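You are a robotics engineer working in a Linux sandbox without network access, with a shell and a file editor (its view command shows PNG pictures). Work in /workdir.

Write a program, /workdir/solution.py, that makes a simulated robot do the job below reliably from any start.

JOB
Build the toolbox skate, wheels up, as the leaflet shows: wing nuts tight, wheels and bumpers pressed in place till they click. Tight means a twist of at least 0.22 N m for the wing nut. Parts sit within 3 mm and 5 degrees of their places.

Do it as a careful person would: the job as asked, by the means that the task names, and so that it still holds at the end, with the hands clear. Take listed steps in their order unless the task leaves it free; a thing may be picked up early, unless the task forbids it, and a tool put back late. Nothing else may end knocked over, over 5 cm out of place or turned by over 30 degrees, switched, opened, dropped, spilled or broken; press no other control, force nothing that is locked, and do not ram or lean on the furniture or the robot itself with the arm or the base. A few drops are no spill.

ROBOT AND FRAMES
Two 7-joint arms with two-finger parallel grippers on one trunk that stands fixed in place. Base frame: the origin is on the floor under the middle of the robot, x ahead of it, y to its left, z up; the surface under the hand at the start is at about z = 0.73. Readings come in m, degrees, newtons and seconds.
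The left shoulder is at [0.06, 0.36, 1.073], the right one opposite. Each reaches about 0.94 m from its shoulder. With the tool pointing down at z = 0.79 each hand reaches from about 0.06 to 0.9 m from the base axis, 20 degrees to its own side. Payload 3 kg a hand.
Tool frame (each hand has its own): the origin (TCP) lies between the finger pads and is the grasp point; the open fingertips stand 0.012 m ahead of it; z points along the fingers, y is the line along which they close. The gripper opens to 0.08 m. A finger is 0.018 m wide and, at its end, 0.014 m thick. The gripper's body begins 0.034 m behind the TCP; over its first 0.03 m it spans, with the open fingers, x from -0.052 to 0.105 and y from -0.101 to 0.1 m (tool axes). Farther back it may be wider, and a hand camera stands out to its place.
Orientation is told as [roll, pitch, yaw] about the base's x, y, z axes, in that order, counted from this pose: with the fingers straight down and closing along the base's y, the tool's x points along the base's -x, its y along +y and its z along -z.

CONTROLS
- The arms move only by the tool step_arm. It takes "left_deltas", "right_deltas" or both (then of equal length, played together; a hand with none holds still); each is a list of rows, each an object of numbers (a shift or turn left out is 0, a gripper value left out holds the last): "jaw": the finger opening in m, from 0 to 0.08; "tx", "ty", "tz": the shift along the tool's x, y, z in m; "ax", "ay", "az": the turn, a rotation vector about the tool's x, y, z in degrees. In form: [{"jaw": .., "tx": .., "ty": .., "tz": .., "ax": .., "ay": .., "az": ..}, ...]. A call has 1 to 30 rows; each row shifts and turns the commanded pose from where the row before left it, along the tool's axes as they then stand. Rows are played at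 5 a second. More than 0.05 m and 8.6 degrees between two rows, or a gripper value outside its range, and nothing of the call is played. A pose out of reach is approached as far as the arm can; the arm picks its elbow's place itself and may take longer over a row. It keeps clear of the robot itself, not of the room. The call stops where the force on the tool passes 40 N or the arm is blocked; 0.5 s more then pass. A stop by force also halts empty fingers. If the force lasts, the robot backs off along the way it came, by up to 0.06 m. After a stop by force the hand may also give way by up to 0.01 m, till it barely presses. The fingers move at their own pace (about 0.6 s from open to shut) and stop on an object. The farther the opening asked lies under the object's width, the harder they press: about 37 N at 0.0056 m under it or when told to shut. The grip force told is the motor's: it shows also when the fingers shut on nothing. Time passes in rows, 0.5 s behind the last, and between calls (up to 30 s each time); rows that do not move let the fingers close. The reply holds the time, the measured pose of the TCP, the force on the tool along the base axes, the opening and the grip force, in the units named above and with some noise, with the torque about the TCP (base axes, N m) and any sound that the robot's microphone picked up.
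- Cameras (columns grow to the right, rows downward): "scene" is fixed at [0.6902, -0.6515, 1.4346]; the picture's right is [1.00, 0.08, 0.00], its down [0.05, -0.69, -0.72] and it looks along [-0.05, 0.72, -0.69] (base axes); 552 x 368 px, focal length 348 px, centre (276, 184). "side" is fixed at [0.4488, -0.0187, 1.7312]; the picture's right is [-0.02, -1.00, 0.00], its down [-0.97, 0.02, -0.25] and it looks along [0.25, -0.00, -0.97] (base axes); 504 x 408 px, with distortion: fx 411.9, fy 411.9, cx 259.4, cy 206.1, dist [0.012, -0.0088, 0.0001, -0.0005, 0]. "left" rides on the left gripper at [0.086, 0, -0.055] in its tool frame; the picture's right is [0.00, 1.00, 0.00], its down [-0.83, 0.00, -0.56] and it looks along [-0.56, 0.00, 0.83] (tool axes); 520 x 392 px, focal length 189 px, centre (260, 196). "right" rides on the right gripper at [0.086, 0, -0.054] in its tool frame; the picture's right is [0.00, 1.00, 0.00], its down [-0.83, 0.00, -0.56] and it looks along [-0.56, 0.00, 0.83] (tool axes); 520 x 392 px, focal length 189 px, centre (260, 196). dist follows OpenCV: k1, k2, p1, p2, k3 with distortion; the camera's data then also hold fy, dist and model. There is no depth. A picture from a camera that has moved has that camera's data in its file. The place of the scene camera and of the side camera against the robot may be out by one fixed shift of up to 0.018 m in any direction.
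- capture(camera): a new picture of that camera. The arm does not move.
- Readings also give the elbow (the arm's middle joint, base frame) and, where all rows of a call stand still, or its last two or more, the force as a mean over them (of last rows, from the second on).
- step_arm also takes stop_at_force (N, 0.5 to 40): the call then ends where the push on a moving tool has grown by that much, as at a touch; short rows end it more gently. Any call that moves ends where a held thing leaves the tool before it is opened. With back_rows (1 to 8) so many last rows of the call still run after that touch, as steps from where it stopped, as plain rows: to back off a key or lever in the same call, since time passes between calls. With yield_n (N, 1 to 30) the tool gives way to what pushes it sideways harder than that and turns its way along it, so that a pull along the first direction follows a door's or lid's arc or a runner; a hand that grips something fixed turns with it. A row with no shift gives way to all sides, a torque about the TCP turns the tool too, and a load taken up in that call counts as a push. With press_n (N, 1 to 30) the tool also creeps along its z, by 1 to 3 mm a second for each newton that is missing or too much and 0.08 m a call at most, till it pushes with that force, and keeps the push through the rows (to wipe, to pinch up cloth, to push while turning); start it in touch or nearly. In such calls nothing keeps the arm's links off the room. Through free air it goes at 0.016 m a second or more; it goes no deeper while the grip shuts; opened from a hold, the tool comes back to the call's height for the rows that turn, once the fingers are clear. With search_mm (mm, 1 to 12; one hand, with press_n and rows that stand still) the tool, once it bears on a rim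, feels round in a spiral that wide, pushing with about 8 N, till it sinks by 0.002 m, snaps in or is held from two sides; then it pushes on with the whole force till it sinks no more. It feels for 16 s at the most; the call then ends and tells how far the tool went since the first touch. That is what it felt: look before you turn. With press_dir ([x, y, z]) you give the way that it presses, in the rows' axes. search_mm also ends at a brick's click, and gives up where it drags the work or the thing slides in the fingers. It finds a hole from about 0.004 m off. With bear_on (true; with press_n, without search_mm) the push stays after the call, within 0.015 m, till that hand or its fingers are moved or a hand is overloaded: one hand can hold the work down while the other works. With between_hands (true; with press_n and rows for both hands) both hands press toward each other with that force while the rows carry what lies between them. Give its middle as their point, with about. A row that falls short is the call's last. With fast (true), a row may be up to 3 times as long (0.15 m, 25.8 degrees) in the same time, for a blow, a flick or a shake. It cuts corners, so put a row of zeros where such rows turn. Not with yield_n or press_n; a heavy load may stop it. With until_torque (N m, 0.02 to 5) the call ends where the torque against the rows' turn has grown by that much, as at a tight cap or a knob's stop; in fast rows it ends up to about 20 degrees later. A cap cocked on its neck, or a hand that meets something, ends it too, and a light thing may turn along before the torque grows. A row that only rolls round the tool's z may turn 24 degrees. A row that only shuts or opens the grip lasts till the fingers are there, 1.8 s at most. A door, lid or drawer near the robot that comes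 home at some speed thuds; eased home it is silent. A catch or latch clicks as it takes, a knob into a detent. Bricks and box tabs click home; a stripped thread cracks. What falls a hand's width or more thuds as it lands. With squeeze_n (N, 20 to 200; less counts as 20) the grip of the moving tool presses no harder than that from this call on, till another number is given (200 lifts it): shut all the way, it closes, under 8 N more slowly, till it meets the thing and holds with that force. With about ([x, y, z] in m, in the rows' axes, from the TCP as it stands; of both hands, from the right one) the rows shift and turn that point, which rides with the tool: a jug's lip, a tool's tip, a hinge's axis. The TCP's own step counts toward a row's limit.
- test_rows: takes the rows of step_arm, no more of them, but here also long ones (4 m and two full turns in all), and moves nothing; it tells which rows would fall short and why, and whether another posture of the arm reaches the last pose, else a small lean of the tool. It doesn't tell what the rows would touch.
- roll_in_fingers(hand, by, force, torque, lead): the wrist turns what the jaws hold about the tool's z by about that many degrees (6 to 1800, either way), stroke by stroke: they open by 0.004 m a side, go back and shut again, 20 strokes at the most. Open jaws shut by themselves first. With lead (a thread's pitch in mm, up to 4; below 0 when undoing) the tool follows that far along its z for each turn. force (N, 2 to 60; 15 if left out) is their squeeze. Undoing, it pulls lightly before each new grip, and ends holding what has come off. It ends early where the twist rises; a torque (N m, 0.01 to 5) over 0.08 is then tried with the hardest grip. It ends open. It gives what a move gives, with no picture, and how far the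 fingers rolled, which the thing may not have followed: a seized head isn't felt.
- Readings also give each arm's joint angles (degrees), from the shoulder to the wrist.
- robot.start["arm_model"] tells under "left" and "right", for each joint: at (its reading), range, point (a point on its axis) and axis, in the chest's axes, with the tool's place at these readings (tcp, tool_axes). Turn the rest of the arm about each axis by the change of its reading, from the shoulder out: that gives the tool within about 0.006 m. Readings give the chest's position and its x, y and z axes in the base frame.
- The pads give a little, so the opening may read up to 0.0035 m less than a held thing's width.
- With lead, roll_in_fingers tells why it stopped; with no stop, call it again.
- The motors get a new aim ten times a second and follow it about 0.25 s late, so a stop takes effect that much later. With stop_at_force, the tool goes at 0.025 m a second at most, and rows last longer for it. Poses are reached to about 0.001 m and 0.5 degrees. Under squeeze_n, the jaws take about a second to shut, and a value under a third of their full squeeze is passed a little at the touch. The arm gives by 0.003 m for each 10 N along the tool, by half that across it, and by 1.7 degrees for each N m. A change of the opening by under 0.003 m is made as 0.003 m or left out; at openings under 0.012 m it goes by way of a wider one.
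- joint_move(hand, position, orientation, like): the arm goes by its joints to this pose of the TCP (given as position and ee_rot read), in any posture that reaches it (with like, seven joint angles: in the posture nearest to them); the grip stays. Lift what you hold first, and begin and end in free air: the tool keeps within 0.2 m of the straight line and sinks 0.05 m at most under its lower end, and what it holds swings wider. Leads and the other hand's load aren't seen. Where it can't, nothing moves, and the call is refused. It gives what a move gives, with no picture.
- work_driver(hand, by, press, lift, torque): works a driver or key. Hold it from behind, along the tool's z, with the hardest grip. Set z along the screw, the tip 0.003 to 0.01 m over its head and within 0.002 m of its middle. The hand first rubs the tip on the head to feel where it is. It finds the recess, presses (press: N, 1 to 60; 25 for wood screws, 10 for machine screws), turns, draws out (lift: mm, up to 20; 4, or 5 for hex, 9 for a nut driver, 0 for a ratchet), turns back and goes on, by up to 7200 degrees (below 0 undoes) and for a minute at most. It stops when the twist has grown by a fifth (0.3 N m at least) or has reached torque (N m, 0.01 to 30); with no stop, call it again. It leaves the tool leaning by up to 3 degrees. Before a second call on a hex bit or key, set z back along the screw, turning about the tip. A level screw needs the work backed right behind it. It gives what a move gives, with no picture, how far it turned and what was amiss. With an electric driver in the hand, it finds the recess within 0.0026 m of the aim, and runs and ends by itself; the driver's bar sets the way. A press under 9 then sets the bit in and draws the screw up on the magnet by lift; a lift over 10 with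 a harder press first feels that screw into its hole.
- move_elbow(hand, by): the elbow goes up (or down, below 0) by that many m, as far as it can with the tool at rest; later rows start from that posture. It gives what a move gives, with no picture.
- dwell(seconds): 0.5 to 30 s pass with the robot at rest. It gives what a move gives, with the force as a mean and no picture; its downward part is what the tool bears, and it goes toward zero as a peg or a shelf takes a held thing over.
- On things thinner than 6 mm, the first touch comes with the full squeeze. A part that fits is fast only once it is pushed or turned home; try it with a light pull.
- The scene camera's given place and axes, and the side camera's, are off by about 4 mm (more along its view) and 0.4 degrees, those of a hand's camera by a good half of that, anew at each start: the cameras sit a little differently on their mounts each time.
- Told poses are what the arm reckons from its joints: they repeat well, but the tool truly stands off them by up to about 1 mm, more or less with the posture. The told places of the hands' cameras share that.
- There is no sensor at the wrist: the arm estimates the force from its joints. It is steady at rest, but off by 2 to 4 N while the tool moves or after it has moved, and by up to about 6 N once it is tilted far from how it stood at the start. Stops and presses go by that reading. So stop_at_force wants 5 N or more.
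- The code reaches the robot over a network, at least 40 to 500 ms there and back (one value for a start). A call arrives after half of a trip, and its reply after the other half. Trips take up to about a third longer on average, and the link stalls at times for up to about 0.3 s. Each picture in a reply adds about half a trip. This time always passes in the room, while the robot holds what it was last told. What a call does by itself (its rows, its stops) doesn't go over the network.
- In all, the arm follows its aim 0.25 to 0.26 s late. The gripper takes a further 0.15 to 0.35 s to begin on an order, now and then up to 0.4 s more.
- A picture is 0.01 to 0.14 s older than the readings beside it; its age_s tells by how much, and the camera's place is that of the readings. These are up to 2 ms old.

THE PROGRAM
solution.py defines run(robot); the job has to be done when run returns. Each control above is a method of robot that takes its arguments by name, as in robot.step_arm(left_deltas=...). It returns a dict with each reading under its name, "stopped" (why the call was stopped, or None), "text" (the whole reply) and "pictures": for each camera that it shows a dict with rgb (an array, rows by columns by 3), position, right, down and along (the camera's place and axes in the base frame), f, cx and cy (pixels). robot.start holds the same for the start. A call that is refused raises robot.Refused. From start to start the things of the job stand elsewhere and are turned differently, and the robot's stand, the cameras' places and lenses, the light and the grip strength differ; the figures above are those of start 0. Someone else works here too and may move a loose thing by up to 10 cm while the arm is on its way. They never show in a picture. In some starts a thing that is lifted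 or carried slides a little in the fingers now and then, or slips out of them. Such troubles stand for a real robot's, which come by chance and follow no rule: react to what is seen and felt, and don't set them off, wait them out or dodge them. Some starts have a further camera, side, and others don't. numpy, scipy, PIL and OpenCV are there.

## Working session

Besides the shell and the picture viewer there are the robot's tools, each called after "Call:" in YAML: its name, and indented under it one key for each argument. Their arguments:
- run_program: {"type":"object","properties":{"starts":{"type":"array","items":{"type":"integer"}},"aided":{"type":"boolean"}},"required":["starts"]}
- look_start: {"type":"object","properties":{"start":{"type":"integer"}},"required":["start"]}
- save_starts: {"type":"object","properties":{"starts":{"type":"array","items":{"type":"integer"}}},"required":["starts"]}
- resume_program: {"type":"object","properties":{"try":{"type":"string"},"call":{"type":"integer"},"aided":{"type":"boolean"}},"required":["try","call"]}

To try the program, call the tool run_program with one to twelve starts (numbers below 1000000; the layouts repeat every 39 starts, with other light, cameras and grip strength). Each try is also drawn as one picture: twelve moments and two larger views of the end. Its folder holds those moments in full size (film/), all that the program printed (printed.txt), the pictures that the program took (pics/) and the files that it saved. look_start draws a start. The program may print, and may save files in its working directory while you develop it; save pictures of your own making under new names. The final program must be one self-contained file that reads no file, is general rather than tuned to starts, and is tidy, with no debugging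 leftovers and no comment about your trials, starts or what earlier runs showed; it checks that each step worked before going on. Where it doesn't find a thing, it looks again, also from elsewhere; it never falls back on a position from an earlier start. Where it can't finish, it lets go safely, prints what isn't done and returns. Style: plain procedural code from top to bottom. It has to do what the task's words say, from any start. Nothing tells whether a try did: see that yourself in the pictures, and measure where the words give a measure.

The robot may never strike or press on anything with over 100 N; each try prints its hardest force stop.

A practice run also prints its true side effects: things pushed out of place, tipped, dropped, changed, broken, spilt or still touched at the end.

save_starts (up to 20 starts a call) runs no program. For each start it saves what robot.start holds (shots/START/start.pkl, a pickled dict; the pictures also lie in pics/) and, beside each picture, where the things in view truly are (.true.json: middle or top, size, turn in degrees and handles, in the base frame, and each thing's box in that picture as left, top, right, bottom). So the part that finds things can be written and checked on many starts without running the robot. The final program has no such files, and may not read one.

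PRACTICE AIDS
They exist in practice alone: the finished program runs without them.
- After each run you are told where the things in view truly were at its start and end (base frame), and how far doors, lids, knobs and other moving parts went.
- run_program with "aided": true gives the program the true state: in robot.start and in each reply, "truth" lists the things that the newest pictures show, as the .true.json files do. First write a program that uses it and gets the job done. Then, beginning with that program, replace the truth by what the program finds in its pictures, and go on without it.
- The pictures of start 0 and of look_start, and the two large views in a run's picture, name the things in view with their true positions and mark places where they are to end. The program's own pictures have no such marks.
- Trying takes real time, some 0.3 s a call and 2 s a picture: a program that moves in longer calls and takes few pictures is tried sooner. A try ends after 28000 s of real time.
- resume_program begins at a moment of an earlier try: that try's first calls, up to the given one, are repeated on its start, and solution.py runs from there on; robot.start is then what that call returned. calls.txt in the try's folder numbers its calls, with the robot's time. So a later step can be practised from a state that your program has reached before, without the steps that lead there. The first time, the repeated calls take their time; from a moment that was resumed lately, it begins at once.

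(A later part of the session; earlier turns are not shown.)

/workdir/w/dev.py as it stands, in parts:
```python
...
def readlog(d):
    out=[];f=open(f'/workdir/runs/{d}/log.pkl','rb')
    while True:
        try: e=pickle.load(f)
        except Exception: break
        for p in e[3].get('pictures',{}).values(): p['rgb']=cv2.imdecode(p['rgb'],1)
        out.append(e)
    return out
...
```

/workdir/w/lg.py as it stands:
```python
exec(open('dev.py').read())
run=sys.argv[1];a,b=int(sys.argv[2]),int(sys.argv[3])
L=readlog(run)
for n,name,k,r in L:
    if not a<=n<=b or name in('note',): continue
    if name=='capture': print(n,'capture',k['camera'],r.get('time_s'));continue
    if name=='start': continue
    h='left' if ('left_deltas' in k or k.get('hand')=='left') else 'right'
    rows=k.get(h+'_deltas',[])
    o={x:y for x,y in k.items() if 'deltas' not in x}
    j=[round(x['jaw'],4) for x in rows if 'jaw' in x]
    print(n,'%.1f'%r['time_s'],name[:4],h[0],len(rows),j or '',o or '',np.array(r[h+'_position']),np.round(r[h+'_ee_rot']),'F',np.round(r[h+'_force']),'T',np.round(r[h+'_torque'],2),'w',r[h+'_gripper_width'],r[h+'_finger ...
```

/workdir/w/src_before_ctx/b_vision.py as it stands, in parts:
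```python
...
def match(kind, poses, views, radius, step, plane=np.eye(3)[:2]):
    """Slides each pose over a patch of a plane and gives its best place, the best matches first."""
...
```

View /workdir/runs/015_start88/film.png

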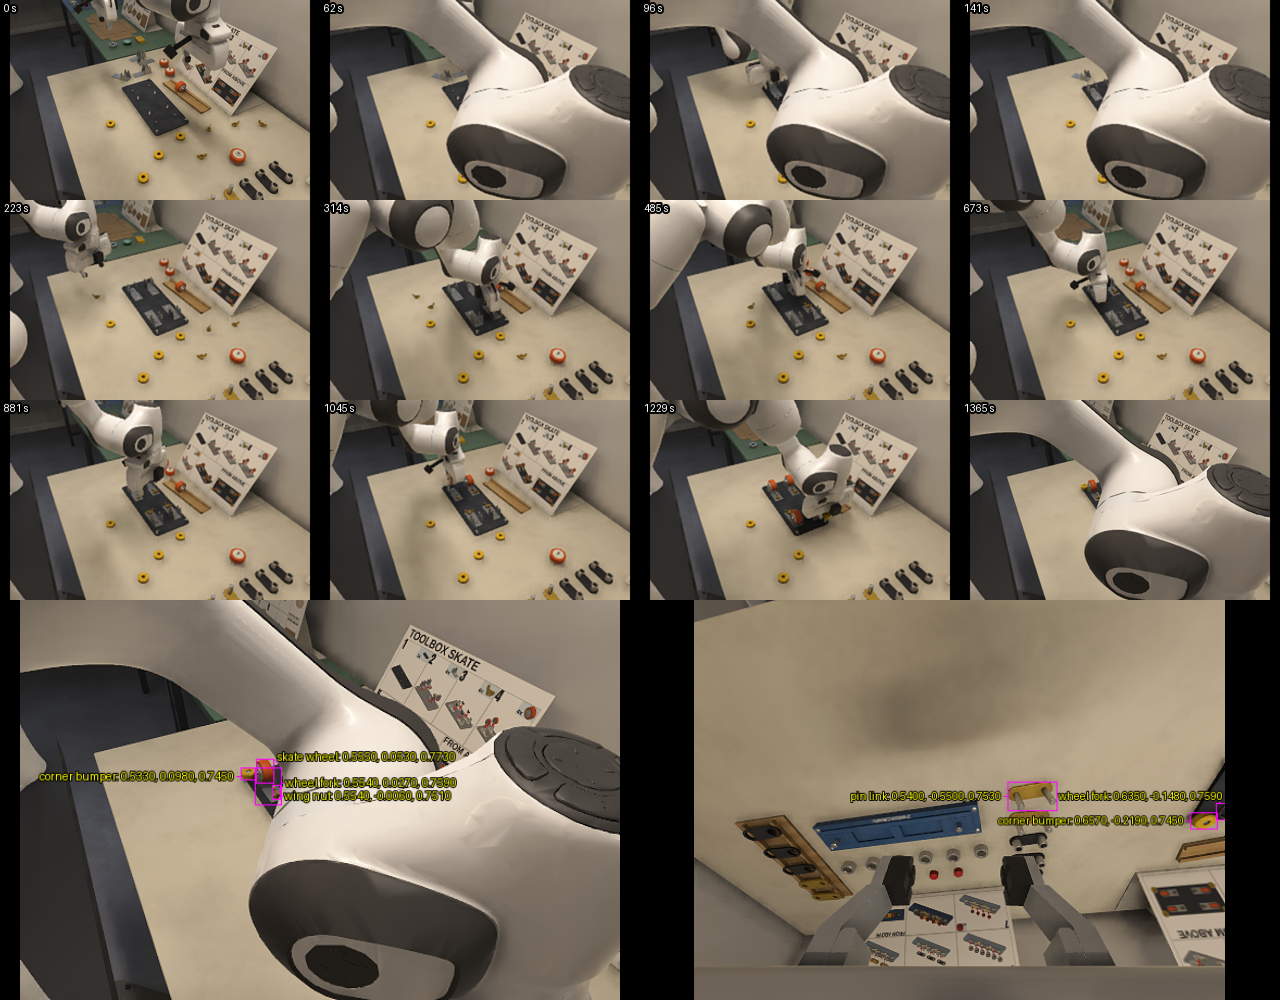

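```bash
cd /workdir/w; for r in 015_start80 015_start116 015_start88 015_start82; do echo == $r; grep -v "elbow\|unw" ../runs/$r/notes.txt | grep -B9 -A7 "did not get tight" | cut -c1-125; done
```

```text
== 015_start80
248 751s nut over 9.64
249 761s search [-2.1 3.2 -0.9] stopped in row 1 (right hand): it sank and bears again, or is held fro 
250 767s nut turned None -0.66 [2.1 -2.2 7.2]
251 768s pulled 3.90 [0.9 -0.5 -0.7]
255 773s in hand wing nut 0.20 [2.2 -0.1 0.1 0.0 -0.0 -0.1] 0.39 [12.2 -0.1 8.1 0.0 -3.2 0.6]
255 773s deck [0.6 0.4] [1.1 -1.0 0.3]
258 777s nut over 6.08
259 783s nut turned None -0.82 [-0.6 -2.5 9.7]
260 784s pulled 2.30 [-0.4 0.4 -0.7]
267 796s FAILED the wing nut did not get tight
272 805s spot wing nut [0.740 0.080 0.739] 0.19
279 819s tumbled 0.23 0.69 [737.4 76.5 738.9] 88.22
279 819s PLAN wing nut left None 89 26.91 [0.737 0.077 0.739]
284 835s refind wing nut 0.73 [-0.3 -0.3 0.0] 1.68
287 841s grip wing nut 0.00 22.60 [0.0 -1.0 0.5]
288 843s FAILED the jaws missed the wing nut
292 850s spot wing nut [0.763 0.075 0.739] 0.74
== 015_start116
76 178s pulled 0.00 [6.8 3.7 -11.0]
80 188s stroke 190.10 6.30 -0.01 15.40 [2.1 2.5 -0.8] False
82 194s stroke 179.90 5.68 -0.06 15.40 [-1.7 2.9 -1.7] False
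84 202s stroke 179.90 5.05 -0.12 15.40 [0.8 2.4 -0.4] False
86 210s stroke 180.10 4.43 -0.10 15.40 [-0.1 2.2 1.1] False
88 217s stroke 179.70 3.80 0.03 15.20 [0.9 2.1 -1.8] False
90 223s stroke 180.00 3.18 -0.08 15.20 [0.1 3.7 -0.9] False
92 230s stroke 180.00 2.55 0.04 15.40 [0.8 4.2 -0.6] False
94 241s stroke 180.00 1.93 -0.09 15.20 [-1.2 1.5 0.5] False
96 244s FAILED the wing nut did not get tight
100 251s spot wing nut [0.605 -0.065 0.739] 0.52
106 260s tumbled 0.34 0.79 [602.9 -65.0 754.1] 0.20
106 260s PLAN wing nut right 3 0 0.50 [0.603 -0.065 0.754]
108 266s refind wing nut 0.77 [-0.4 -0.1 -0.0] 0.34
110 270s grip wing nut 16.00 25.20 [0.2 -0.7 0.7]
111 271s pulled 0.50 [2.5 3.3 -18.0]
118 283s stroke 195.20 3.88 -0.09 16.00 [-5.0 3.7 -0.5] False
== 015_start88
270 802s stroke 180.20 5.64 0.08 15.10 [3.0 -4.3 -0.8] False
272 809s stroke 180.00 5.01 0.00 15.10 [2.0 -3.7 -1.4] False
274 817s stroke 179.80 4.39 -0.07 15.10 [0.4 -3.5 -1.6] False
276 824s stroke 180.10 3.76 0.02 15.10 [2.8 -4.7 -1.7] False
278 832s stroke 180.10 3.14 0.05 15.10 [1.7 -3.1 -1.7] False
280 839s stroke 179.90 2.51 0.04 15.10 [-0.9 -2.6 -0.7] False
282 849s stroke 180.00 1.89 -0.15 15.10 [2.3 -3.0 -1.6] False
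284 860s stroke 180.00 1.26 -0.14 15.10 [1.4 -5.5 -0.5] False
286 869s stroke 180.00 0.64 0.17 15.90 [-0.9 -3.1 -0.5] False
288 873s FAILED the wing nut did not get tight
292 880s spot wing nut [0.555 -0.118 0.739] 0.49
299 896s tumbled 0.38 0.77 [554.4 -116.6 752.4] 1.17
299 896s PLAN wing nut left 3 0 2.56 [0.554 -0.117 0.752]
303 912s refind wing nut 0.82 [0.6 0.8 -0.0] 1.05
306 919s grip wing nut 15.90 27.00 [-0.5 0.3 0.1]
307 920s pulled 0.80 [0.0 -3.4 -13.0]
313 929s stroke 194.10 2.60 0.06 15.10 [1.0 2.4 -0.5] True
== 015_start82
115 330s stroke 180.00 0.00 -0.09 34.40 [2.9 0.8 0.2] False
117 340s stroke 179.80 0.00 -0.09 34.20 [0.5 0.6 -0.6] False
119 350s stroke 180.00 0.00 -0.15 34.20 [1.4 0.4 0.0] False
121 359s stroke 179.70 0.00 -0.13 34.20 [1.9 0.3 1.6] False
123 369s stroke 180.10 0.00 -0.10 34.20 [3.0 1.3 -0.4] False
125 378s stroke 180.00 0.00 -0.12 33.90 [1.5 0.7 0.0] False
127 388s stroke 179.70 0.00 -0.11 33.90 [-0.1 0.6 4.0] False
129 398s stroke 180.10 0.00 -0.02 33.90 [0.4 0.9 -0.8] False
131 407s stroke 180.10 0.00 -0.04 33.60 [-0.5 0.7 1.0] False
132 409s FAILED the wing nut did not get tight
137 416s spot wing nut [0.603 -0.063 0.739] 0.63
143 427s tumbled 0.46 0.83 [604.4 -64.4 750.7] 0.95
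143 427s PLAN wing nut left 1 0 0.85 [0.604 -0.064 0.751]
145 432s refind wing nut 0.81 [-0.0 -0.3 0.0] 0.41
147 436s grip wing nut 16.20 22.70 [-0.2 0.1 -0.1]
148 438s pulled 9.10 [-0.8 -0.4 -1.5]
150 443s in hand wing nut 0.41 [0.3 0.2 0.0 -0.0 0.1 -1.1] 0.81 [-0.2 0.3 3.5 -0.0 -0.9 -0.8]
```

```bash
cd /workdir/w; grep -v "elbow\|unw" ../runs/015_start82/notes.txt | awk '$1>=68 && $1<=195' | cut -c1-125 | awk '!(/stroke/ && $1>95 && $1<130)'; python3 lg.py 015_start82 76 92 | cut -c1-230
```

```text
70 157s grip wing nut 16.20 23.10 [0.6 0.1 -0.1]
72 162s in hand wing nut 0.79 [0.7 0.3 0.1 -0.0 -0.1 -0.7] 0.79 [1.2 0.3 -0.2 -0.0 -0.3 -0.6]
72 162s deck [0.8 0.5] [-0.7 -0.3 0.1]
75 166s nut over 10.03
76 172s search [-1.8 0.2 5.0] stopped in row 1 (left hand): it sank and bears again, or is held from 
77 177s nut turned None 4.13 [0.9 -0.1 4.4]
78 179s pulled 2.90 [2.9 -0.8 -2.1]
85 191s stroke 209.10 3.59 -0.01 34.70 [2.2 -1.8 -1.1] False
87 197s stroke 179.40 2.96 -0.07 34.70 [3.3 1.9 0.2] False
89 207s stroke 180.40 2.34 -0.02 34.70 [0.5 0.2 -0.3] False
91 216s stroke 180.10 1.71 0.02 34.70 [4.9 -0.5 0.8] False
93 226s stroke 179.50 1.09 -0.09 34.40 [3.1 2.2 0.6] False
95 236s stroke 180.30 0.46 -0.08 34.70 [3.6 1.4 -0.9] False
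131 407s stroke 180.10 0.00 -0.04 33.60 [-0.5 0.7 1.0] False
132 409s FAILED the wing nut did not get tight
137 416s spot wing nut [0.603 -0.063 0.739] 0.63
143 427s tumbled 0.46 0.83 [604.4 -64.4 750.7] 0.95
143 427s PLAN wing nut left 1 0 0.85 [0.604 -0.064 0.751]
145 432s refind wing nut 0.81 [-0.0 -0.3 0.0] 0.41
147 436s grip wing nut 16.20 22.70 [-0.2 0.1 -0.1]
148 438s pulled 9.10 [-0.8 -0.4 -1.5]
150 443s in hand wing nut 0.41 [0.3 0.2 0.0 -0.0 0.1 -1.1] 0.81 [-0.2 0.3 3.5 -0.0 -0.9 -0.8]
150 443s deck [0.9 0.2] [-1.7 -0.8 -0.6]
150 443s FAILED the wing nut has slid too far in the fingers
152 447s in hand wing nut 0.76 [-0.0 -0.1 0.0 -0.0 -0.0 0.4] 0.78 [-0.5 -0.1 0.3 -0.0 0.1 0.5]
154 451s set down wing nut False -1.60
159 459s spot wing nut [0.460 -0.005 0.739] 0.80
159 459s PLAN wing nut left 2 0 1.13 [0.462 -0.004 0.739]
161 464s refind wing nut 0.83 [-0.6 -0.1 0.0] 0.20
163 468s grip wing nut 16.20 23.30 [0.5 1.1 0.9]
165 471s in hand wing nut 0.72 [-0.8 0.4 -0.1 -0.0 0.3 -0.1] 0.74 [-0.9 0.4 -0.2 -0.0 0.8 -0.1]
165 471s deck [0.8 0.4] [-1.5 -1.0 -0.2]
168 475s nut over 8.71
169 480s nut turned None 8.01 [-0.4 -1.4 6.9]
170 482s pulled 0.10 [6.8 -6.4 -9.5]
176 492s stroke 193.70 7.31 0.05 16.00 [-2.9 1.4 0.0] False
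178 499s stroke 179.50 6.68 -0.15 16.00 [-0.6 2.4 0.0] False
180 506s stroke 179.90 6.06 -0.13 15.70 [-1.8 3.7 0.7] False
182 513s stroke 180.20 5.43 -0.10 15.70 [-0.8 3.5 -0.3] False
184 519s stroke 180.10 4.81 -0.11 15.70 [-1.8 2.2 -0.8] False
186 525s stroke 180.10 4.18 -0.06 15.40 [-1.3 -0.4 0.3] False
188 532s stroke 180.00 3.56 0.05 15.40 [1.6 0.0 1.0] False
190 540s stroke 179.90 2.93 -0.10 15.40 [1.2 -0.1 -0.4] False
192 550s stroke 180.10 2.31 -0.03 15.40 [0.8 2.5 1.8] False
194 560s stroke 180.10 1.68 -0.04 15.40 [-2.8 3.1 -1.1] False
76 172.2 step l 1  {'press_n': 8, 'search_mm': 3, 'press_dir': [-0.006981260297961429, 0.0017452858334771777, 0.9999741076557991]} [ 0.6027 -0.0646  0.7611] [-0.  0. 16.] F [1. 0. 2.] T [0.09 0.03 0.04] w 0.0151 23.0 J  stopped in
77 177.4 step l 23  {'press_n': 6} [ 0.6055 -0.0644  0.7602] [   0.    0. -164.] F [ 1. -0.  4.] T [-0.15 -0.08 -0.08] w 0.0151 22.7 J   
78 178.9 step l 5   [ 0.6055 -0.0638  0.7631] [  -0.    0. -164.] F [ 3. -1. -2.] T [-0.01  0.03 -0.19] w 0.0151 23.1 J   
79 180.1 step l 3   [ 0.6055 -0.0644  0.7602] [  -0.    0. -164.] F [2. 1. 6.] T [-0.07 -0.02 -0.03] w 0.0151 23.0 J   
80 181.7 step l 1 [0.042]  [ 0.6055 -0.0644  0.7601] [  -0.    0. -164.] F [0. 1. 1.] T [-0.09  0.01 -0.02] w 0.0423 0.1 J   
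81 182.5 step l 1   [ 0.6032 -0.0647  0.7569] [  -0.    0. -164.] F [2. 2. 1.] T [-0.22  0.17 -0.01] w 0.0423 0.0 J   
82 183.3 step l 1   [ 0.6043 -0.0639  0.76  ] [  -0.    0. -164.] F [ 0.  1. -1.] T [-0.12  0.06 -0.15] w 0.0423 0.1 J   
83 184.0 step l 1   [ 0.6041 -0.0639  0.76  ] [   0.    0. -164.] F [ 1.  1. -1.] T [-0.07  0.07 -0.12] w 0.0423 0.0 J   
84 188.1 step l 11 [0.042, 0]  [ 0.6039 -0.0638  0.7598] [-0.  0. 16.] F [-2.  3.  2.] T [ 0.13 -0.04 -0.05] w 0.0347 22.9 J   
85 190.7 step l 10  {'until_torque': 0.5} [ 0.6041 -0.065   0.7601] [  1.   0. 166.] F [ 2. -2. -1.] T [-0.01 -0.01 -0.01] w 0.0347 23.7 J   
86 194.6 step l 11 [0.042, 0]  [ 0.6039 -0.0646  0.7595] [ -1.   0. -14.] F [-1.  0.  0.] T [ 0.01 -0.07  0.  ] w 0.0347 23.1 J   
87 196.7 step l 8  {'until_torque': 0.5} [ 0.6055 -0.0641  0.76  ] [  0.   0. 167.] F [3. 2. 0.] T [-0.02 -0.05 -0.07] w 0.0347 23.6 J   
88 201.8 step l 11 [0.042, 0]  [ 0.6042 -0.064   0.7588] [ -0.  -0. -13.] F [ 1. -0. -0.] T [ 0.15  0.01 -0.08] w 0.0347 22.8 J   
89 207.0 step l 23  {'until_torque': 0.5} [ 0.6042 -0.0644  0.7585] [  0.  -0. 167.] F [ 0.  0. -0.] T [ 0.04  0.04 -0.02] w 0.0347 22.9 J   
90 211.3 step l 11 [0.042, 0]  [ 0.6039 -0.0643  0.7579] [ -0.   0. -13.] F [ 0. -1. -0.] T [ 0.07 -0.04 -0.1 ] w 0.0347 22.3 J   
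91 216.5 step l 23  {'until_torque': 0.5} [ 0.6053 -0.0642  0.7582] [  0.   0. 166.] F [ 5. -0.  1.] T [-0.09 -0.07  0.02] w 0.0347 23.3 J   
92 221.2 step l 11 [0.042, 0]  [ 0.6041 -0.0649  0.7575] [ -1.   0. -13.] F [-0.  2.  0.] T [-0.24  0.04 -0.05] w 0.0344 23.0 J   
```

```bash
cd /workdir/w; python3 lg.py 015_start116 92 96 | cut -c1-230; python3 lg.py 015_start88 284 288 | cut -c1-230; python3 - <<'E'
exec(open('dev.py').read())
for d,n in (('015_start116',95),('015_start88',287)):
    L=readlog(d)
    for e in L:
        if e[0]==n and e[1]=='step_arm': print(e[3]['text'][:900])
E
```

```text
92 229.5 step r 8  {'until_torque': 0.5} [ 0.6035 -0.0658  0.7546] [  1.   0. -25.] F [ 1.  4. -1.] T [-0.32 -0.06  0.04] w 0.0154 25.0 J   
93 233.4 step r 11 [0.042, 0]  [ 0.6034 -0.0659  0.7545] [ -0.  -0. 155.] F [ 0.  2. -2.] T [-0.22 -0.08 -0.2 ] w 0.0152 24.7 J   
94 240.6 step r 23  {'until_torque': 0.5} [ 0.6035 -0.066   0.7545] [  0.   0. -25.] F [-1.  2.  0.] T [-0.14 -0.14 -0.09] w 0.0152 25.0 J   
95 242.5 step r 11 [0.042, 0]  [ 0.6034 -0.0658  0.7544] [ 0.  0. 32.] F [-0. -0.  0.] T [ 0.02 -0.08 -0.08] w 0.0424 0.4 J  stopped in row 5 (right hand): the force on the tool passed its limit at 40 N (the reading 
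96 244.1 step r 5 [0.042]  [ 0.6033 -0.0665  0.799 ] [ 0. -0. 31.] F [ 1.  1. -2.] T [-0.13 -0.03 -0.25] w 0.0422 0.1 J   
284 859.9 step r 23  {'until_torque': 0.5} [ 0.5548 -0.1166  0.7545] [  1.   0. -25.] F [ 1. -6. -0.] T [ 0.04  0.1  -0.14] w 0.0151 27.0 J   
285 864.0 step r 11 [0.042, 0]  [ 0.5544 -0.1164  0.7549] [ -1.  -0. 155.] F [-2. -3.  3.] T [-0.1   0.19 -0.14] w 0.0151 27.0 J   
286 869.4 step r 23  {'until_torque': 0.5} [ 0.5545 -0.1164  0.7546] [  1.   0. -25.] F [-1. -3. -0.] T [-0.16  0.07  0.17] w 0.0159 27.2 J   
287 871.2 step r 11 [0.042, 0]  [ 0.5534 -0.1139  0.7546] [  1.   0. -12.] F [-0. -1. -2.] T [ 0.18  0.02 -0.01] w 0.0421 0.0 J  stopped in row 3 (right hand): the force on the tool passed its limit at 40 N (the reading 
288 873.0 step r 5 [0.042]  [ 0.5529 -0.115   0.7998] [  1.   0. -12.] F [ 2. -1. -2.] T [ 0.15  0.19 -0.15] w 0.0421 0.1 J   
time_s: 242.5
left_position: [0.4204, 0.66, 0.981]
left_ee_rot: [-0.2, 0.0, 9.9]
left_force: [-0.2, 1.9, -0.9]
left_torque: [-0.12, 0.12, -0.08]
left_gripper_width: 0.0481
left_finger_force: 0.0
left_joint angles: [-22.5, -6.5, -17.3, 140.3, -2.4, 46.1, -28.1]
left_elbow: [0.09, 0.399, 1.3961]
right_position: [0.6034, -0.0658, 0.7544]
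right_ee_rot: [0.1, 0.0, 31.5]
right_force: [-0.2, -0.3, 0.4]
right_torque: [0.02, -0.08, -0.08]
right_gripper_width: 0.0424
right_finger_force: 0.4
right_joint angles: [27.5, 41.3, 0.9, 109.5, -1.0, 29.2, -2.5]
right_elbow: [0.2989, -0.234, 1.2559]
right joints allow a turn about the tool's z of: [150.0, -240.0]
chest position: [0.0, -0.0002, 1.073]
chest axes: [[1.0, 0.0, 0.0], [0.0, 1.0, 0.0], [0.0, 0.0, 1.0]]
stops so far: 1, the hardest at 40 N
stopped in row 5 (right hand): the force on the tool passed its limit at 40 N (the readings are from after th
time_s: 871.2
left_position: [0.4185, 0.6595, 0.9801]
left_ee_rot: [-0.3, -0.3, 10.0]
left_force: [0.9, 0.4, -1.1]
left_torque: [0.36, 0.18, -0.23]
left_gripper_width: 0.0481
left_finger_force: 0.0
left_joint angles: [-16.6, -7.0, -23.3, 140.8, -3.4, 45.6, -27.5]
left_elbow: [0.0861, 0.402, 1.3959]
right_position: [0.5534, -0.1139, 0.7546]
right_ee_rot: [0.7, 0.1, -11.8]
right_force: [-0.1, -0.7, -1.7]
right_torque: [0.18, 0.02, -0.01]
right_gripper_width: 0.0421
right_finger_force: 0.0
right_joint angles: [29.0, 34.1, -2.1, 124.6, 5.0, 21.1, 34.4]
right_elbow: [0.276, -0.244, 1.2892]
right joints allow a turn about the tool's z of: [120.0, -290.0]
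chest position: [0.0002, -0.0001, 1.0728]
chest axes: [[1.0, 0.0, 0.0], [0.0, 1.0, -0.0001], [0.0, 0.0001, 1.0]]
stops so far: 2, the hardest at 40 N
stopped in row 3 (right hand): the force on the tool passed its limit at 40 N (the readings a
```

```bash
cd /workdir/w; grep -v "elbow\|unw" ../runs/015_start80/notes.txt | awk '$1>=232 && $1<=325' | cut -c1-125 | grep -v stroke; python3 lg.py 015_start80 246 267 | cut -c1-200; for r in ../runs/015_*; do echo $r; grep "nut over\|search\|nut turned\|pulled" $r/notes.txt | awk '/nut over/{printf "\n  over %s", $5} /search/{printf " search %s %s %s",$4,$5,$6} /nut turned/{printf " turned %s",$6} /pulled/{printf " pulled %s", $4}' | cut -c1-70; echo; done
```

```text
236 727s tight 0.38
237 729s tight 0.64
239 731s deck [0.7 0.5] [-0.4 -0.3 0.4]
239 731s seat wing nut 0.73 [0.4 0.5 0.0]
239 731s PLAN wing nut right 0 0 2.34 [0.584 -0.386 0.739]
241 735s refind wing nut 0.78 [0.2 1.4 0.0] 1.05
244 740s grip wing nut 16.20 29.70 [-0.2 -0.6 0.4]
246 747s in hand wing nut 0.66 [0.3 -0.2 0.2 -0.0 0.1 -0.8] 0.69 [-0.5 -0.3 0.8 -0.0 0.2 -0.7]
246 747s deck [0.6 0.4] [0.7 -0.2 0.3]
248 751s nut over 9.64
249 761s search [-2.1 3.2 -0.9] stopped in row 1 (right hand): it sank and bears again, or is held fro 
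250 767s nut turned None -0.66 [2.1 -2.2 7.2]
251 768s pulled 3.90 [0.9 -0.5 -0.7]
255 773s in hand wing nut 0.20 [2.2 -0.1 0.1 0.0 -0.0 -0.1] 0.39 [12.2 -0.1 8.1 0.0 -3.2 0.6]
255 773s deck [0.6 0.4] [1.1 -1.0 0.3]
258 777s nut over 6.08
259 783s nut turned None -0.82 [-0.6 -2.5 9.7]
260 784s pulled 2.30 [-0.4 0.4 -0.7]
267 796s FAILED the wing nut did not get tight
272 805s spot wing nut [0.740 0.080 0.739] 0.19
279 819s tumbled 0.23 0.69 [737.4 76.5 738.9] 88.22
279 819s PLAN wing nut left None 89 26.91 [0.737 0.077 0.739]
284 835s refind wing nut 0.73 [-0.3 -0.3 0.0] 1.68
287 841s grip wing nut 0.00 22.60 [0.0 -1.0 0.5]
288 843s FAILED the jaws missed the wing nut
292 850s spot wing nut [0.763 0.075 0.739] 0.74
292 850s PLAN wing nut left 0 0 2.88 [0.762 0.075 0.740]
294 854s refind wing nut 0.81 [-0.3 0.1 -0.0] 0.20
296 858s grip wing nut 16.20 30.20 [0.4 0.2 -0.2]
298 864s in hand wing nut 0.74 [0.4 -0.5 0.1 0.0 -0.1 0.4] 0.73 [0.4 -0.5 0.3 -0.0 -2.2 0.5]
298 864s deck [1.0 0.2] [-1.7 -1.1 -0.1]
300 867s nut over 8.39
301 873s nut turned None 7.49 [-6.7 2.1 5.0]
302 874s pulled 0.00 [-1.2 1.3 -11.0]
246 capture right None
247 748.2 step r 1   [0.6872 0.0438 0.7708] [  0.  -0. 180.] F [-2. -1. -2.] T [ 0.18 -0.2   0.06] w 0.0162 29.7 J   
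248 750.6 step r 10  {'stop_at_force': 6} [0.6876 0.0436 0.7658] [  0.  -0. 180.] F [-1. -0. -2.] T [ 0.   -0.04  0.02] w 0.0162 30.1 J  stopped in row 9 (right hand): the force on the tool changed by
249 761.4 step r 1  {'press_n': 8, 'search_mm': 3, 'press_dir': [0.003490651415223855, -1.6940658945086007e-21, 0.9999939076577903]} [0.6851 0.0468 0.7553] [ -0.  -1. 180.] F [-1. -2. -0.] T [ 0.31 -0
250 766.8 step r 23  {'press_n': 6} [0.6856 0.0468 0.7555] [-0. -1. -0.] F [ 2. -2.  7.] T [ 0.27  0.1  -0.16] w 0.0152 30.6 J   
251 768.4 step r 5   [0.6841 0.0462 0.7594] [-0. -1. -0.] F [ 1. -0. -1.] T [0.16 0.06 0.  ] w 0.0152 30.0 J   
252 770.9 step r 9   [0.684  0.0472 0.7749] [  0.   1. 179.] F [-1. -0. -0.] T [ 0.23 -0.13  0.03] w 0.0152 30.0 J   
253 772.0 step r 2   [0.6865 0.0433 0.7851] [   0.   -0. -179.] F [-1.  2. -3.] T [-0.11  0.1  -0.04] w 0.0152 30.0 J   
254 772.9 step r 1   [0.6862 0.0443 0.7785] [  0.   0. 180.] F [-0.  2. -1.] T [ 0.08  0.   -0.13] w 0.0152 29.8 J   
255 capture right None
256 774.1 step r 1   [0.6885 0.0429 0.7699] [  0.   0. 180.] F [-2.  1. -2.] T [-0.01 -0.2  -0.09] w 0.0152 30.2 J   
257 774.9 step r 1   [0.6879 0.0424 0.7696] [  -0.   -0. -180.] F [-2.  1. -1.] T [-0.01 -0.14 -0.28] w 0.0152 29.7 J   
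258 777.3 step r 9  {'stop_at_force': 6} [0.6874 0.0424 0.7622] [   0.   -0. -180.] F [-3.  2. -2.] T [-0.09 -0.19 -0.04] w 0.0152 30.1 J   
259 782.6 step r 23  {'press_n': 6} [0.6887 0.0423 0.7553] [-0. -1. -0.] F [-1. -2. 10.] T [ 0.12 -0.13  0.12] w 0.0152 30.0 J   
260 784.2 step r 5   [0.6861 0.042  0.7576] [-0. -0.  0.] F [-0.  0. -1.] T [-0.05 -0.15 -0.09] w 0.0154 30.4 J   
261 785.4 step r 3   [0.6863 0.0425 0.7553] [-0. -0.  0.] F [-6. -3. 10.] T [-0.05 -0.13 -0.07] w 0.0154 29.7 J   
262 787.5 step r 1 [0.042]  [0.6863 0.0424 0.7553] [-0. -0.  0.] F [-1.  0. -1.] T [ 0.   -0.19 -0.1 ] w 0.0422 0.0 J   
263 788.3 step r 1   [0.6879 0.043  0.754 ] [0. 0. 0.] F [-3. -1.  7.] T [0.17 0.02 0.12] w 0.0421 0.1 J   
264 789.1 step r 1   [0.6877 0.0428 0.7541] [-0. -0. -0.] F [-2.  0.  4.] T [ 0.19 -0.08  0.22] w 0.0422 0.0 J   
265 790.0 step r 1   [0.6881 0.0417 0.7542] [-0.  0.  0.] F [-2.  0.  3.] T [0.15 0.03 0.21] w 0.0422 0.6 J   
266 793.8 step r 11 [0.042, 0]  [0.6874 0.0431 0.7542] [   0.   -0. -180.] F [0. 3. 3.] T [-0.02 -0.04 -0.05] w 0.0074 30.1 J   
267 796.3 step r 6 [0.042]  [0.6881 0.0409 0.7982] [   0.   -0. -180.] F [ 0.  1. -0.] T [ 0.27 -0.04 -0.14] w 0.0424 0.0 J   
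../runs/015_start101
 search [-0.4 -0.7 0.9] search [0.0 -1.0 0.8]
  over 8.43 turned 7.73 pulled 0.10
  over 8.27 turned 7.67 pulled 0.00
  over 8.26 turned 7.66 pulled 0.10
  over 8.82 turned 8.32 pulled 0.10 search [-2.4 -1.7 2.9] search [-0.

../runs/015_start105
 search [-4.2 -0.1 -0.9] search [-0.7 0.5 0.8]
  over 8.18 turned 7.38 pulled 0.00
  over 10.15 search [-0.2 -0.8 9.1] turned 8.25 pulled 0.00
  over 9.26 turned 7.36 pulled 0.10
  over 8.53 turned 7.93 pulled 0.10 search [-0.3 -0.3 1.6] search [-0.

../runs/015_start113
 search [-3.0 -1.8 0.1]
  over 8.51 turned 8.11 pulled 0.10
  over 7.99 turned 6.89 pulled 0.00
  over 7.19 turned 6.49 pulled 0.00
  over 8.75 turned in pulled 8.90
  over 8.56 turned 6.56 pulled 0.30 search [1.1 -0.2 0.3]

../runs/015_start116
 search [-0.1 -3.1 1.7]
  over 7.81 turned 6.41 pulled 0.00 pulled 0.50
  over 8.27 turned 7.67 pulled -0.10
  over 9.45 turned 8.45 pulled 0.10
  over 8.25 turned 6.55 pulled 0.00 search [0.9 -1.1 2.8] search [-0.6

../runs/015_start80
 search [-3.0 0.7 -0.2] search [0.3 0.8 0.9]
  over 9.66 search [-3.2 0.8 3.3] turned 2.36 pulled 0.00
  over 9.44 turned 6.44 pulled 0.10
  over 9.22 turned 7.42 pulled 0.10
  over 9.64 search [-2.1 3.2 -0.9] turned -0.66 pulled 3.90
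  over 6.08 turned -0.82 pulled 2.30
  over 8.39 turned 7.49 pulled 0.00 search [-2.8 -0.6 0.6] search [-0.

../runs/015_start81
 search [-0.6 0.6 0.0] search [-0.5 -2.5 6.5] search [-0.3 3.3 1.0]
  over 9.73 search [-1.7 -0.9 5.7] turned 5.03 pulled 0.00
  over 8.25 turned 7.45 pulled 0.10
  over 7.96 turned 6.86 pulled 0.10
  over 9.03 turned 8.33 pulled 0.10 search [1.2 0.7 0.6] search [-0.3 

../runs/015_start82
 search [-0.6 -0.2 0.8]
  over 10.03 search [-1.8 0.2 5.0] turned 4.13 pulled 2.90 pulled 9.10
  over 8.71 turned 8.01 pulled 0.10
  over 9.46 turned 7.56 pulled 0.10
  over 8.14 turned 6.74 pulled 0.10
  over 8.03 turned 6.43 pulled 0.00 search [0.6 -1.1 2.0] search [-0.1

../runs/015_start88

  over 8.99 turned in pulled 8.20
  over 8.57 turned 7.67 pulled 0.10
  over 8.91 turned 6.81 pulled 0.10
  over 8.26 turned 7.26 pulled 0.10
  over 8.10 turned 7.20 pulled 0.10 pulled 0.80 search [-0.7 -0.8 1.4]
```

```bash
cd /workdir/w; grep -v "elbow\|unw" ../runs/015_start80/notes.txt | grep -B12 -A16 "did not click" | cut -c1-150; grep -v "elbow\|unw" ../runs/015_start105/notes.txt | grep -B5 -A8 "no free way" | cut -c1-135; for r in 113 88; do grep -v "elbow\|unw" ../runs/015_start$r/notes.txt | grep -B3 -A4 "nut turned stopped" | cut -c1-175; done; grep -h " push " ../runs/015_*/notes.txt | cut -c1-50
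```

```text
502 1399s PLAN bumper right 3 1 2.53 [0.834 -0.224 0.737]
505 1406s refind bumper 0.94 [-0.6 -0.2 0.0] 8.08
508 1412s grip bumper 29.10 30.20 [-0.3 0.6 -0.2]
511 1422s in hand bumper 0.74 [2.3 -0.4 0.0 -0.0 -0.1 -0.0] 0.77 [2.3 -0.4 0.3 -0.0 -1.1 -0.0]
511 1422s deck [1.0 0.2] [-0.9 -1.1 0.0]
513 1426s bumper over 8.07 32.50
514 1432s search [-1.3 0.4 4.8] stopped in row 1 (right hand): it sank and bears again, or is held fro 
515 1434s press 4.27  [-0.8 1.1 -1.8]
517 1436s deck [0.8 0.3] [-1.0 -1.2 0.4]
520 1442s push 8 7.29  [-1.0 3.0 1.0] stopped in row 13 (right hand): the force on the tool changed by as mu
521 1445s push 26 6.09  [-0.9 2.8 0.2] stopped in row 13 (right hand): the force on the tool changed by as mu
522 1449s push 33 2.79  [-2.4 3.2 -2.3] stopped in row 18 (right hand): the force on the tool changed by as mu
524 1452s FAILED the bumper did not click
529 1464s spot bumper [0.580 -0.173 0.737] 0.72
535 1476s tumbled 0.74 0.85 [580.4 -169.7 747.1] 1.01
535 1476s PLAN bumper left 3 1 1.60 [0.580 -0.170 0.747]
539 1491s refind bumper 0.85 [-0.4 -0.0 -0.1] 0.03
541 1496s grip bumper 32.30 30.50 [0.4 1.0 -0.4]
542 1497s pulled 3.60 [-2.0 1.7 -1.9]
544 1498s in hand bumper 0.68 [1.0 -0.4 0.0 0.0 -0.2 0.0] 0.71 [1.0 -0.5 0.2 0.0 -1.6 0.0]
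544 1498s deck [1.0 0.2] [-1.5 -1.2 0.2]
546 1502s bumper over 9.47 32.30
547 1505s search [-0.2 -0.1 1.6] stopped in row 1 (left hand): it sank and bears again, or is held from 
548 1507s press 1.57  [-0.4 2.5 0.7]
550 1509s deck [0.8 0.3] [-1.2 -1.3 0.3]
553 1516s push 8 1.47  [-1.3 0.3 -1.4] stopped in row 20 (left hand): the force on the tool changed by as muc
554 1520s push 26 0.07 snap [-1.2 1.0 -1.3] stopped in row 13 (left hand): the force on the tool changed by as muc
557 1522s deck [1.0 0.2] [-1.3 -1.5 0.2]
557 1522s seat bumper 0.84 [-0.4 0.1 -0.0]
374 1145s deck [0.8 0.4] [-0.8 -0.2 0.4]
374 1145s seat bumper 0.81 [-0.1 -0.3 0.0]
374 1145s PLAN bumper right None 16 9.66 [0.930 -0.358 0.737]
377 1165s refind bumper 1.00 [-2.3 -0.0 0.1] 7.99
380 1171s grip bumper 28.70 36.90 [-0.2 0.7 0.5]
380 1171s FAILED no free way
384 1190s set down bumper False 0.67
389 1201s spot bumper [0.463 -0.030 0.737] 0.95
389 1201s PLAN bumper right 2 1 1.64 [0.463 -0.030 0.737]
391 1208s refind bumper 0.96 [0.5 0.4 -0.0] 4.03
393 1214s grip bumper 29.00 34.00 [0.5 -0.1 -0.5]
395 1218s in hand bumper 0.75 [0.8 -0.1 0.0 0.0 -0.2 0.0] 0.75 [-0.0 -0.2 0.9 0.0 -0.0 0.0]
395 1218s deck [0.9 0.2] [0.4 -0.9 0.0]
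397 1223s bumper over 10.61 29.00
255 732s in hand wing nut 0.44 [1.3 -0.2 0.1 -0.0 0.0 0.1] 0.46 [0.5 -0.3 0.9 -0.0 0.3 0.2]
255 732s deck [0.4 0.3] [0.6 0.7 0.2]
259 738s nut over 8.75
260 740s nut turned stopped in row 10 (right hand): the force on the tool passed its limit 6.55 [3.4 3.1 -3.8]
261 742s pulled 8.90 [0.8 -1.4 -3.5]
265 745s in hand wing nut 0.40 [0.6 -0.6 0.1 0.0 -0.0 -2.1] 0.41 [0.3 -0.7 0.2 0.0 1.1 -2.7]
265 745s deck [0.5 0.3] [0.8 1.1 -0.0]
269 751s nut over 8.56
94 255s in hand wing nut 0.74 [0.2 -0.4 0.1 0.0 0.0 -0.0] 0.74 [-1.1 -0.4 1.2 0.0 0.5 -0.0]
94 255s deck [0.7 0.5] [1.1 -1.2 0.7]
96 259s nut over 8.99
97 264s nut turned stopped in row 20 (right hand): the force on the tool passed its limit 6.89 [0.3 0.4 0.2]
98 265s pulled 8.20 [-0.3 0.2 -1.2]
102 270s in hand wing nut 0.25 [1.1 0.3 0.0 -0.0 -0.0 0.9] 0.46 [-1.3 0.0 3.7 -0.0 -0.2 -0.4]
102 270s deck [0.7 0.5] [0.3 -1.7 0.4]
102 270s FAILED the wing nut has slid too far in the fingers
448 1193s push 8 1.33  [0.2 1.1 1.4] stopped in ro
449 1196s push 26 1.43  [-0.3 0.8 2.8] stopped in 
450 1201s push 33 0.13 snap [-2.0 1.8 3.7] stopped
469 1237s push 8 1.77  [-1.0 0.5 1.1] stopped in r
470 1240s push 26 1.57  [-0.8 0.3 3.7] stopped in 
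471 1244s push 33 0.37 snap [-0.3 1.9 4.8] stopped
370 1139s push 8 0.98  [0.0 -1.5 0.6] stopped in r
371 1142s push 26 -0.02 snap [0.0 -1.8 1.6] stoppe
404 1242s push 8 1.01  [-0.4 0.1 2.7] stopped in r
405 1246s push 26 0.31 snap [0.1 -0.3 1.0] stopped
437 1326s push 8 1.37  [1.0 -0.6 0.5] stopped in r
438 1330s push 26 -0.03 snap [-0.6 -2.1 3.3] stopp
428 1199s push 8 1.00  [-2.8 -2.3 -1.3] stopped in
429 1202s push 26 0.50 snap [-0.8 -2.0 -0.6] stopp
463 1279s push 8 0.45  [-0.5 0.1 0.0] stopped in r
464 1282s push 26 -0.95 snap [-0.3 -0.9 0.8] stopp
498 1392s push 8 1.06  [-1.9 1.3 -1.3] stopped in 
499 1396s push 26 0.06 snap [-2.3 1.7 -0.3] stoppe
520 1442s push 8 7.29  [-1.0 3.0 1.0] stopped in r
521 1445s push 26 6.09  [-0.9 2.8 0.2] stopped in 
522 1449s push 33 2.79  [-2.4 3.2 -2.3] stopped in
553 1516s push 8 1.47  [-1.3 0.3 -1.4] stopped in 
554 1520s push 26 0.07 snap [-1.2 1.0 -1.3] stoppe
396 1138s push 8 2.60  [0.1 -0.7 0.9] stopped in r
397 1142s push 26 1.50 snap [0.7 0.2 0.8] stopped 
469 1307s push 8 1.43  [-1.0 -0.3 -0.9] stopped in
470 1310s push 26 0.23 snap [-0.1 -1.3 -0.6] stopp
430 1252s push 8 1.08  [1.3 0.8 -1.1] stopped in r
431 1256s push 26 -0.22 snap [-0.1 -1.0 3.2] stopp
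```

```bash
cd /workdir/w; python3 - <<'E'
import glob,re
for d in sorted(glob.glob('/workdir/runs/01[45]_*/notes.txt')):
    lines=open(d).read().split('\n')
    for i,l in enumerate(lines):
        m=re.match(r'(\d+) \S+ in hand ([a-z ]+) ([\d.]+) (\[.*?\]) ([\d.]+) (\[.*\])',l)
        if m:
            a,b=float(m[3]),float(m[5])
            if max(a,b)<0.52 and not(m[2]=='bumper' and '014' in d): print(d[14:26],l[:110],'|',[x for x in lines[i+1:i+5] if 'deck' not in x][0][:40])
E
for r in ../runs/015_*; do echo $r; grep -v "elbow\|unw" $r/notes.txt | grep "fork over\|search\|bumper over\|wheel over" | awk '/fork over/{printf "\n F %s", $5} /bumper over/{printf " B %s", $5} /wheel over/{printf " W %s", $5} /search/{printf " s(%s %s %s)",$4,$5,$6}' | tr '\n' ' '; echo; done
```

```text
014_start5/n 223 670s in hand wing nut 0.42 [0.3 -0.6 0.1 -0.0 0.1 -0.9] 0.42 [-0.7 -0.7 0.8 -0.0 0.2 -1.6] | 225 676s set down wing nut True -0.80
015_start113 245 714s in hand wing nut 0.41 [1.6 -0.6 0.2 0.0 -0.1 -3.4] 0.41 [1.2 -0.7 0.6 0.0 -0.5 -3.5] | 247 718s set down wing nut True 0.00
015_start113 255 732s in hand wing nut 0.44 [1.3 -0.2 0.1 -0.0 0.0 0.1] 0.46 [0.5 -0.3 0.9 -0.0 0.3 0.2] | 259 738s nut over 8.75
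015_start113 265 745s in hand wing nut 0.40 [0.6 -0.6 0.1 0.0 -0.0 -2.1] 0.41 [0.3 -0.7 0.2 0.0 1.1 -2.7] | 269 751s nut over 8.56
015_start80/ 255 773s in hand wing nut 0.20 [2.2 -0.1 0.1 0.0 -0.0 -0.1] 0.39 [12.2 -0.1 8.1 0.0 -3.2 0.6] | 258 777s nut over 6.08
015_start81/ 180 525s in hand wing nut 0.40 [2.4 -0.1 0.2 -0.0 0.0 7.7] 0.49 [2.2 -0.2 0.5 -0.1 -1.2 13.7] | 182 530s set down wing nut True 0.08
015_start81/ 190 544s in hand wing nut 0.41 [0.9 -0.1 0.1 -0.0 -0.1 -2.3] 0.44 [11.7 -0.2 -6.9 -0.1 -8.0 -1.2] | 192 547s nut over 7.96
015_start81/ 230 680s in hand wing nut 0.37 [0.1 -0.4 0.0 0.0 0.0 0.2] 0.36 [-0.2 -0.4 0.4 0.0 1.4 0.2] | 232 686s set down wing nut True 0.28
015_start88/ 102 270s in hand wing nut 0.25 [1.1 0.3 0.0 -0.0 -0.0 0.9] 0.46 [-1.3 0.0 3.7 -0.0 -0.2 -0.4] | 102 270s FAILED the wing nut has slid to
015_start88/ 104 274s in hand wing nut 0.39 [0.2 0.4 -0.1 -0.0 -0.0 2.2] 0.42 [1.8 0.2 -1.2 -0.0 -0.5 3.1] | 106 280s set down wing nut False -2.20
../runs/015_start101
  F 0.56  F 11.92 s([-0.4 -0.7 0.9])  F 0.95  F 6.46 s([0.0 -1.0 0.8]) W 1.02 W 0.69 W 1.37 W 0.66 B 12.35 s([-2.4 -1.7 2.9]) B 9.36 s([-0.6 0.4 1.8]) B 9.48 s([-0.3 0.7 1.4]) B 10.81 s([-0.6 1.2 1.9])
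../runs/015_start105
  F -0.43  F 0.88  F 11.16 s([-4.2 -0.1 -0.9])  F 11.30 s([-0.7 0.5 0.8]) s([-0.2 -0.8 9.1]) W 0.88 W 0.30 W 0.95 W 1.17 B 10.03 s([-0.3 -0.3 1.6]) B 10.61 s([-0.3 2.9 0.9]) B 9.42 s([-0.8 -0.9 1.2]) B 2.66
../runs/015_start113
  F 0.28  F 5.82 s([-3.0 -1.8 0.1])  F 1.01  F 0.53 W 1.47 W 14.93 W 1.97 W 2.04 W 1.39 B 0.93 B 8.75 s([1.1 -0.2 0.3]) B 1.56 B 0.85
../runs/015_start116
  F -0.02  F 0.36  F 8.10 s([-0.1 -3.1 1.7])  F -0.03 W 2.60 W 0.58 W 1.08 W 0.73 B 1.21 B 8.68 s([0.9 -1.1 2.8]) B 9.38 s([-0.6 0.2 1.4]) B 9.22 s([-0.5 1.7 1.0])
../runs/015_start80
  F 0.71  F -0.43  F 5.60 s([-3.0 0.7 -0.2])  F 6.95 s([0.3 0.8 0.9]) s([-3.2 0.8 3.3]) s([-2.1 3.2 -0.9]) W 1.34 W 18.27 W 25.17 W 1.06 W 1.35 W 1.03 B 11.62 s([-2.8 -0.6 0.6]) B 1.71 B 8.99 s([-0.3 1.8 1.8]) B 8.07 s([-1.3 0.4 4.8]) B 9.47 s([-0.2 -0.1 1.6])
../runs/015_start81
  F 0.59  F 11.04 s([-0.6 0.6 0.0])  F 12.61 s([-0.5 -2.5 6.5]) s([-0.3 3.3 1.0])  F 0.86 s([-1.7 -0.9 5.7]) W 0.56 W 6.57 W 1.74 W 0.68 B 8.92 s([1.2 0.7 0.6]) B 9.73 s([-0.3 -0.8 1.0]) B 10.13 s([-0.4 -1.0 1.5]) B 9.70 s([-1.0 1.2 1.4])
../runs/015_start82
  F 0.37  F 0.55  F 6.96 s([-0.6 -0.2 0.8])  F 0.71 s([-1.8 0.2 5.0]) W 1.93 W 1.49 W 0.89 W 0.97 B 8.02 s([0.6 -1.1 2.0]) B 9.09 s([-0.1 0.5 1.3]) B 9.12 s([1.1 0.8 1.3]) B 10.10 s([0.0 1.4 0.8])
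../runs/015_start88
  F 0.18  F -0.14  F -0.10  F -0.40 W 1.63 W 1.64 W 1.53 W 1.68 B 10.17 s([-0.7 -0.8 1.4]) B 1.99 B 1.47 B 1.98
```

```bash
cd /workdir/w; grep -v "elbow\|unw" ../runs/015_start80/notes.txt | grep -B6 -A10 "wheel over 18" | cut -c1-135; grep -v "elbow\|unw" ../runs/015_start113/notes.txt | grep -B6 -A5 "wheel over 14" | cut -c1-135; grep -v "elbow\|unw" ../runs/015_start80/notes.txt | grep -B6 -A6 "bumper is not where" | cut -c1-135;  grep -v "elbow\|unw" ../runs/015_start116/notes.txt | grep -B4 -A8 "nut is not where" | cut -c1-135
```

```text
367 1098s refind wheel 0.94 [-1.8 2.3 -0.1] 4.40
370 1104s grip wheel 48.60 30.20 [-0.2 0.5 0.1]
372 1110s in hand wheel 0.75 [-0.9 -0.2 0.4 0.0 0.2 0.0] 0.95 [-0.6 -0.3 0.6 0.0 4.4 0.1]
372 1110s deck [0.7 0.4] [-0.8 -1.3 0.1]
374 1111s in hand wheel 0.90 [-0.1 -0.0 0.0 0.0 -0.1 0.1] 0.91 [-0.2 -0.1 0.1 0.0 -0.3 0.1]
374 1111s deck [0.6 0.4] [-0.1 -1.3 0.4]
378 1116s wheel over 18.27
381 1118s in hand wheel 0.88 [0.1 0.1 0.1 0.0 -0.5 0.0] 0.91 [-0.2 0.0 0.4 0.0 -1.6 0.0]
381 1118s deck [0.6 0.4] [0.5 -1.1 0.4]
383 1122s wheel over 25.17
386 1124s in hand wheel 0.90 [0.0 -0.0 0.2 0.0 -0.7 0.0] 0.91 [-0.2 -0.0 0.3 0.0 -1.3 0.0]
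386 1124s deck [0.7 0.4] [-0.1 -1.3 0.3]
389 1129s wheel over 1.06
390 1132s press 1.26 snap [-5.7 1.3 5.3]
392 1135s deck [0.7 0.5] [-0.4 -1.1 0.4]
392 1135s seat wheel 0.73 [-2.6 -1.2 0.0]
396 1140s deck [0.7 0.5] [-0.3 -1.0 0.4]
347 997s refind wheel 0.93 [-4.2 -2.2 -0.3] 3.92
350 1003s grip wheel 48.60 31.30 [0.1 -1.0 0.4]
352 1008s in hand wheel 0.70 [-0.5 0.2 -0.2 0.0 -0.3 -0.0] 0.91 [-1.7 0.3 0.7 0.0 -4.6 -0.0]
352 1008s deck [0.7 0.4] [0.3 0.0 -0.2]
354 1010s in hand wheel 0.88 [-0.0 -0.0 -0.0 0.0 0.1 -0.0] 0.90 [0.3 0.0 -0.3 0.0 0.6 0.0]
354 1010s deck [0.7 0.4] [-0.4 -0.2 -0.3]
355 1013s wheel over 14.93
358 1016s in hand wheel 0.85 [-0.1 0.0 0.2 0.0 0.6 -0.0] 0.89 [-0.0 0.0 0.2 -0.0 1.4 -0.0]
358 1016s deck [0.7 0.4] [0.6 -0.2 -0.3]
362 1022s wheel over 1.97
363 1024s press 1.97 snap [-1.1 0.7 -1.0]
365 1027s deck [0.7 0.5] [-0.1 -0.0 -0.2]
443 1253s deck [0.7 0.5] [0.0 -1.9 0.5]
443 1253s seat wheel 0.76 [-2.3 1.4 0.0]
447 1258s deck [0.7 0.6] [-0.3 -1.5 0.5]
447 1258s seat wheel 0.72 [-2.2 0.8 0.0]
447 1258s PLAN bumper right 1 8 2.89 [0.890 -0.246 0.737]
449 1265s refind bumper 0.00 [3.3 6.9 -0.0] 0.05
449 1265s FAILED the bumper is not where it was seen
453 1272s spot bumper [0.835 -0.223 0.737] 0.89
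453 1272s PLAN bumper right 1 1 -0.30 [0.762 -0.319 0.737]
455 1277s refind bumper 0.94 [-0.5 0.8 0.0] 7.98
457 1282s grip bumper 29.10 30.50 [-1.0 0.6 -0.2]
459 1286s in hand bumper 0.80 [1.8 -0.4 0.0 -0.0 -0.1 0.0] 0.79 [1.8 -0.5 0.1 -0.0 -0.5 0.0]
459 1286s deck [0.5 0.2] [0.3 -1.5 0.1]
127 309s tight 0.58
128 310s tight 0.74
129 312s PLAN wing nut right 2 0 1.03 [0.517 -0.007 0.739]
131 315s refind wing nut 0.00 [-6.5 6.5 -0.0] 11.33
131 315s FAILED the wing nut is not where it was seen
135 322s spot wing nut [0.458 0.057 0.739] 0.80
135 322s PLAN wing nut right 2 0 1.12 [0.458 0.061 0.740]
137 326s refind wing nut 0.80 [0.3 0.0 0.0] 0.75
139 330s grip wing nut 16.10 25.20 [-0.5 0.4 -0.4]
142 336s in hand wing nut 0.76 [0.1 0.5 0.2 -0.0 -0.0 0.7] 0.75 [-0.8 0.5 1.0 -0.0 0.1 0.7]
142 336s deck [0.9 0.2] [-4.3 0.4 0.2]
144 337s in hand wing nut 0.74 [-0.1 0.2 0.2 -0.0 -0.0 -1.0] 0.75 [-1.3 0.2 1.1 -0.0 0.3 -1.0]
144 337s deck [0.9 0.2] [-4.1 0.4 0.2]
```

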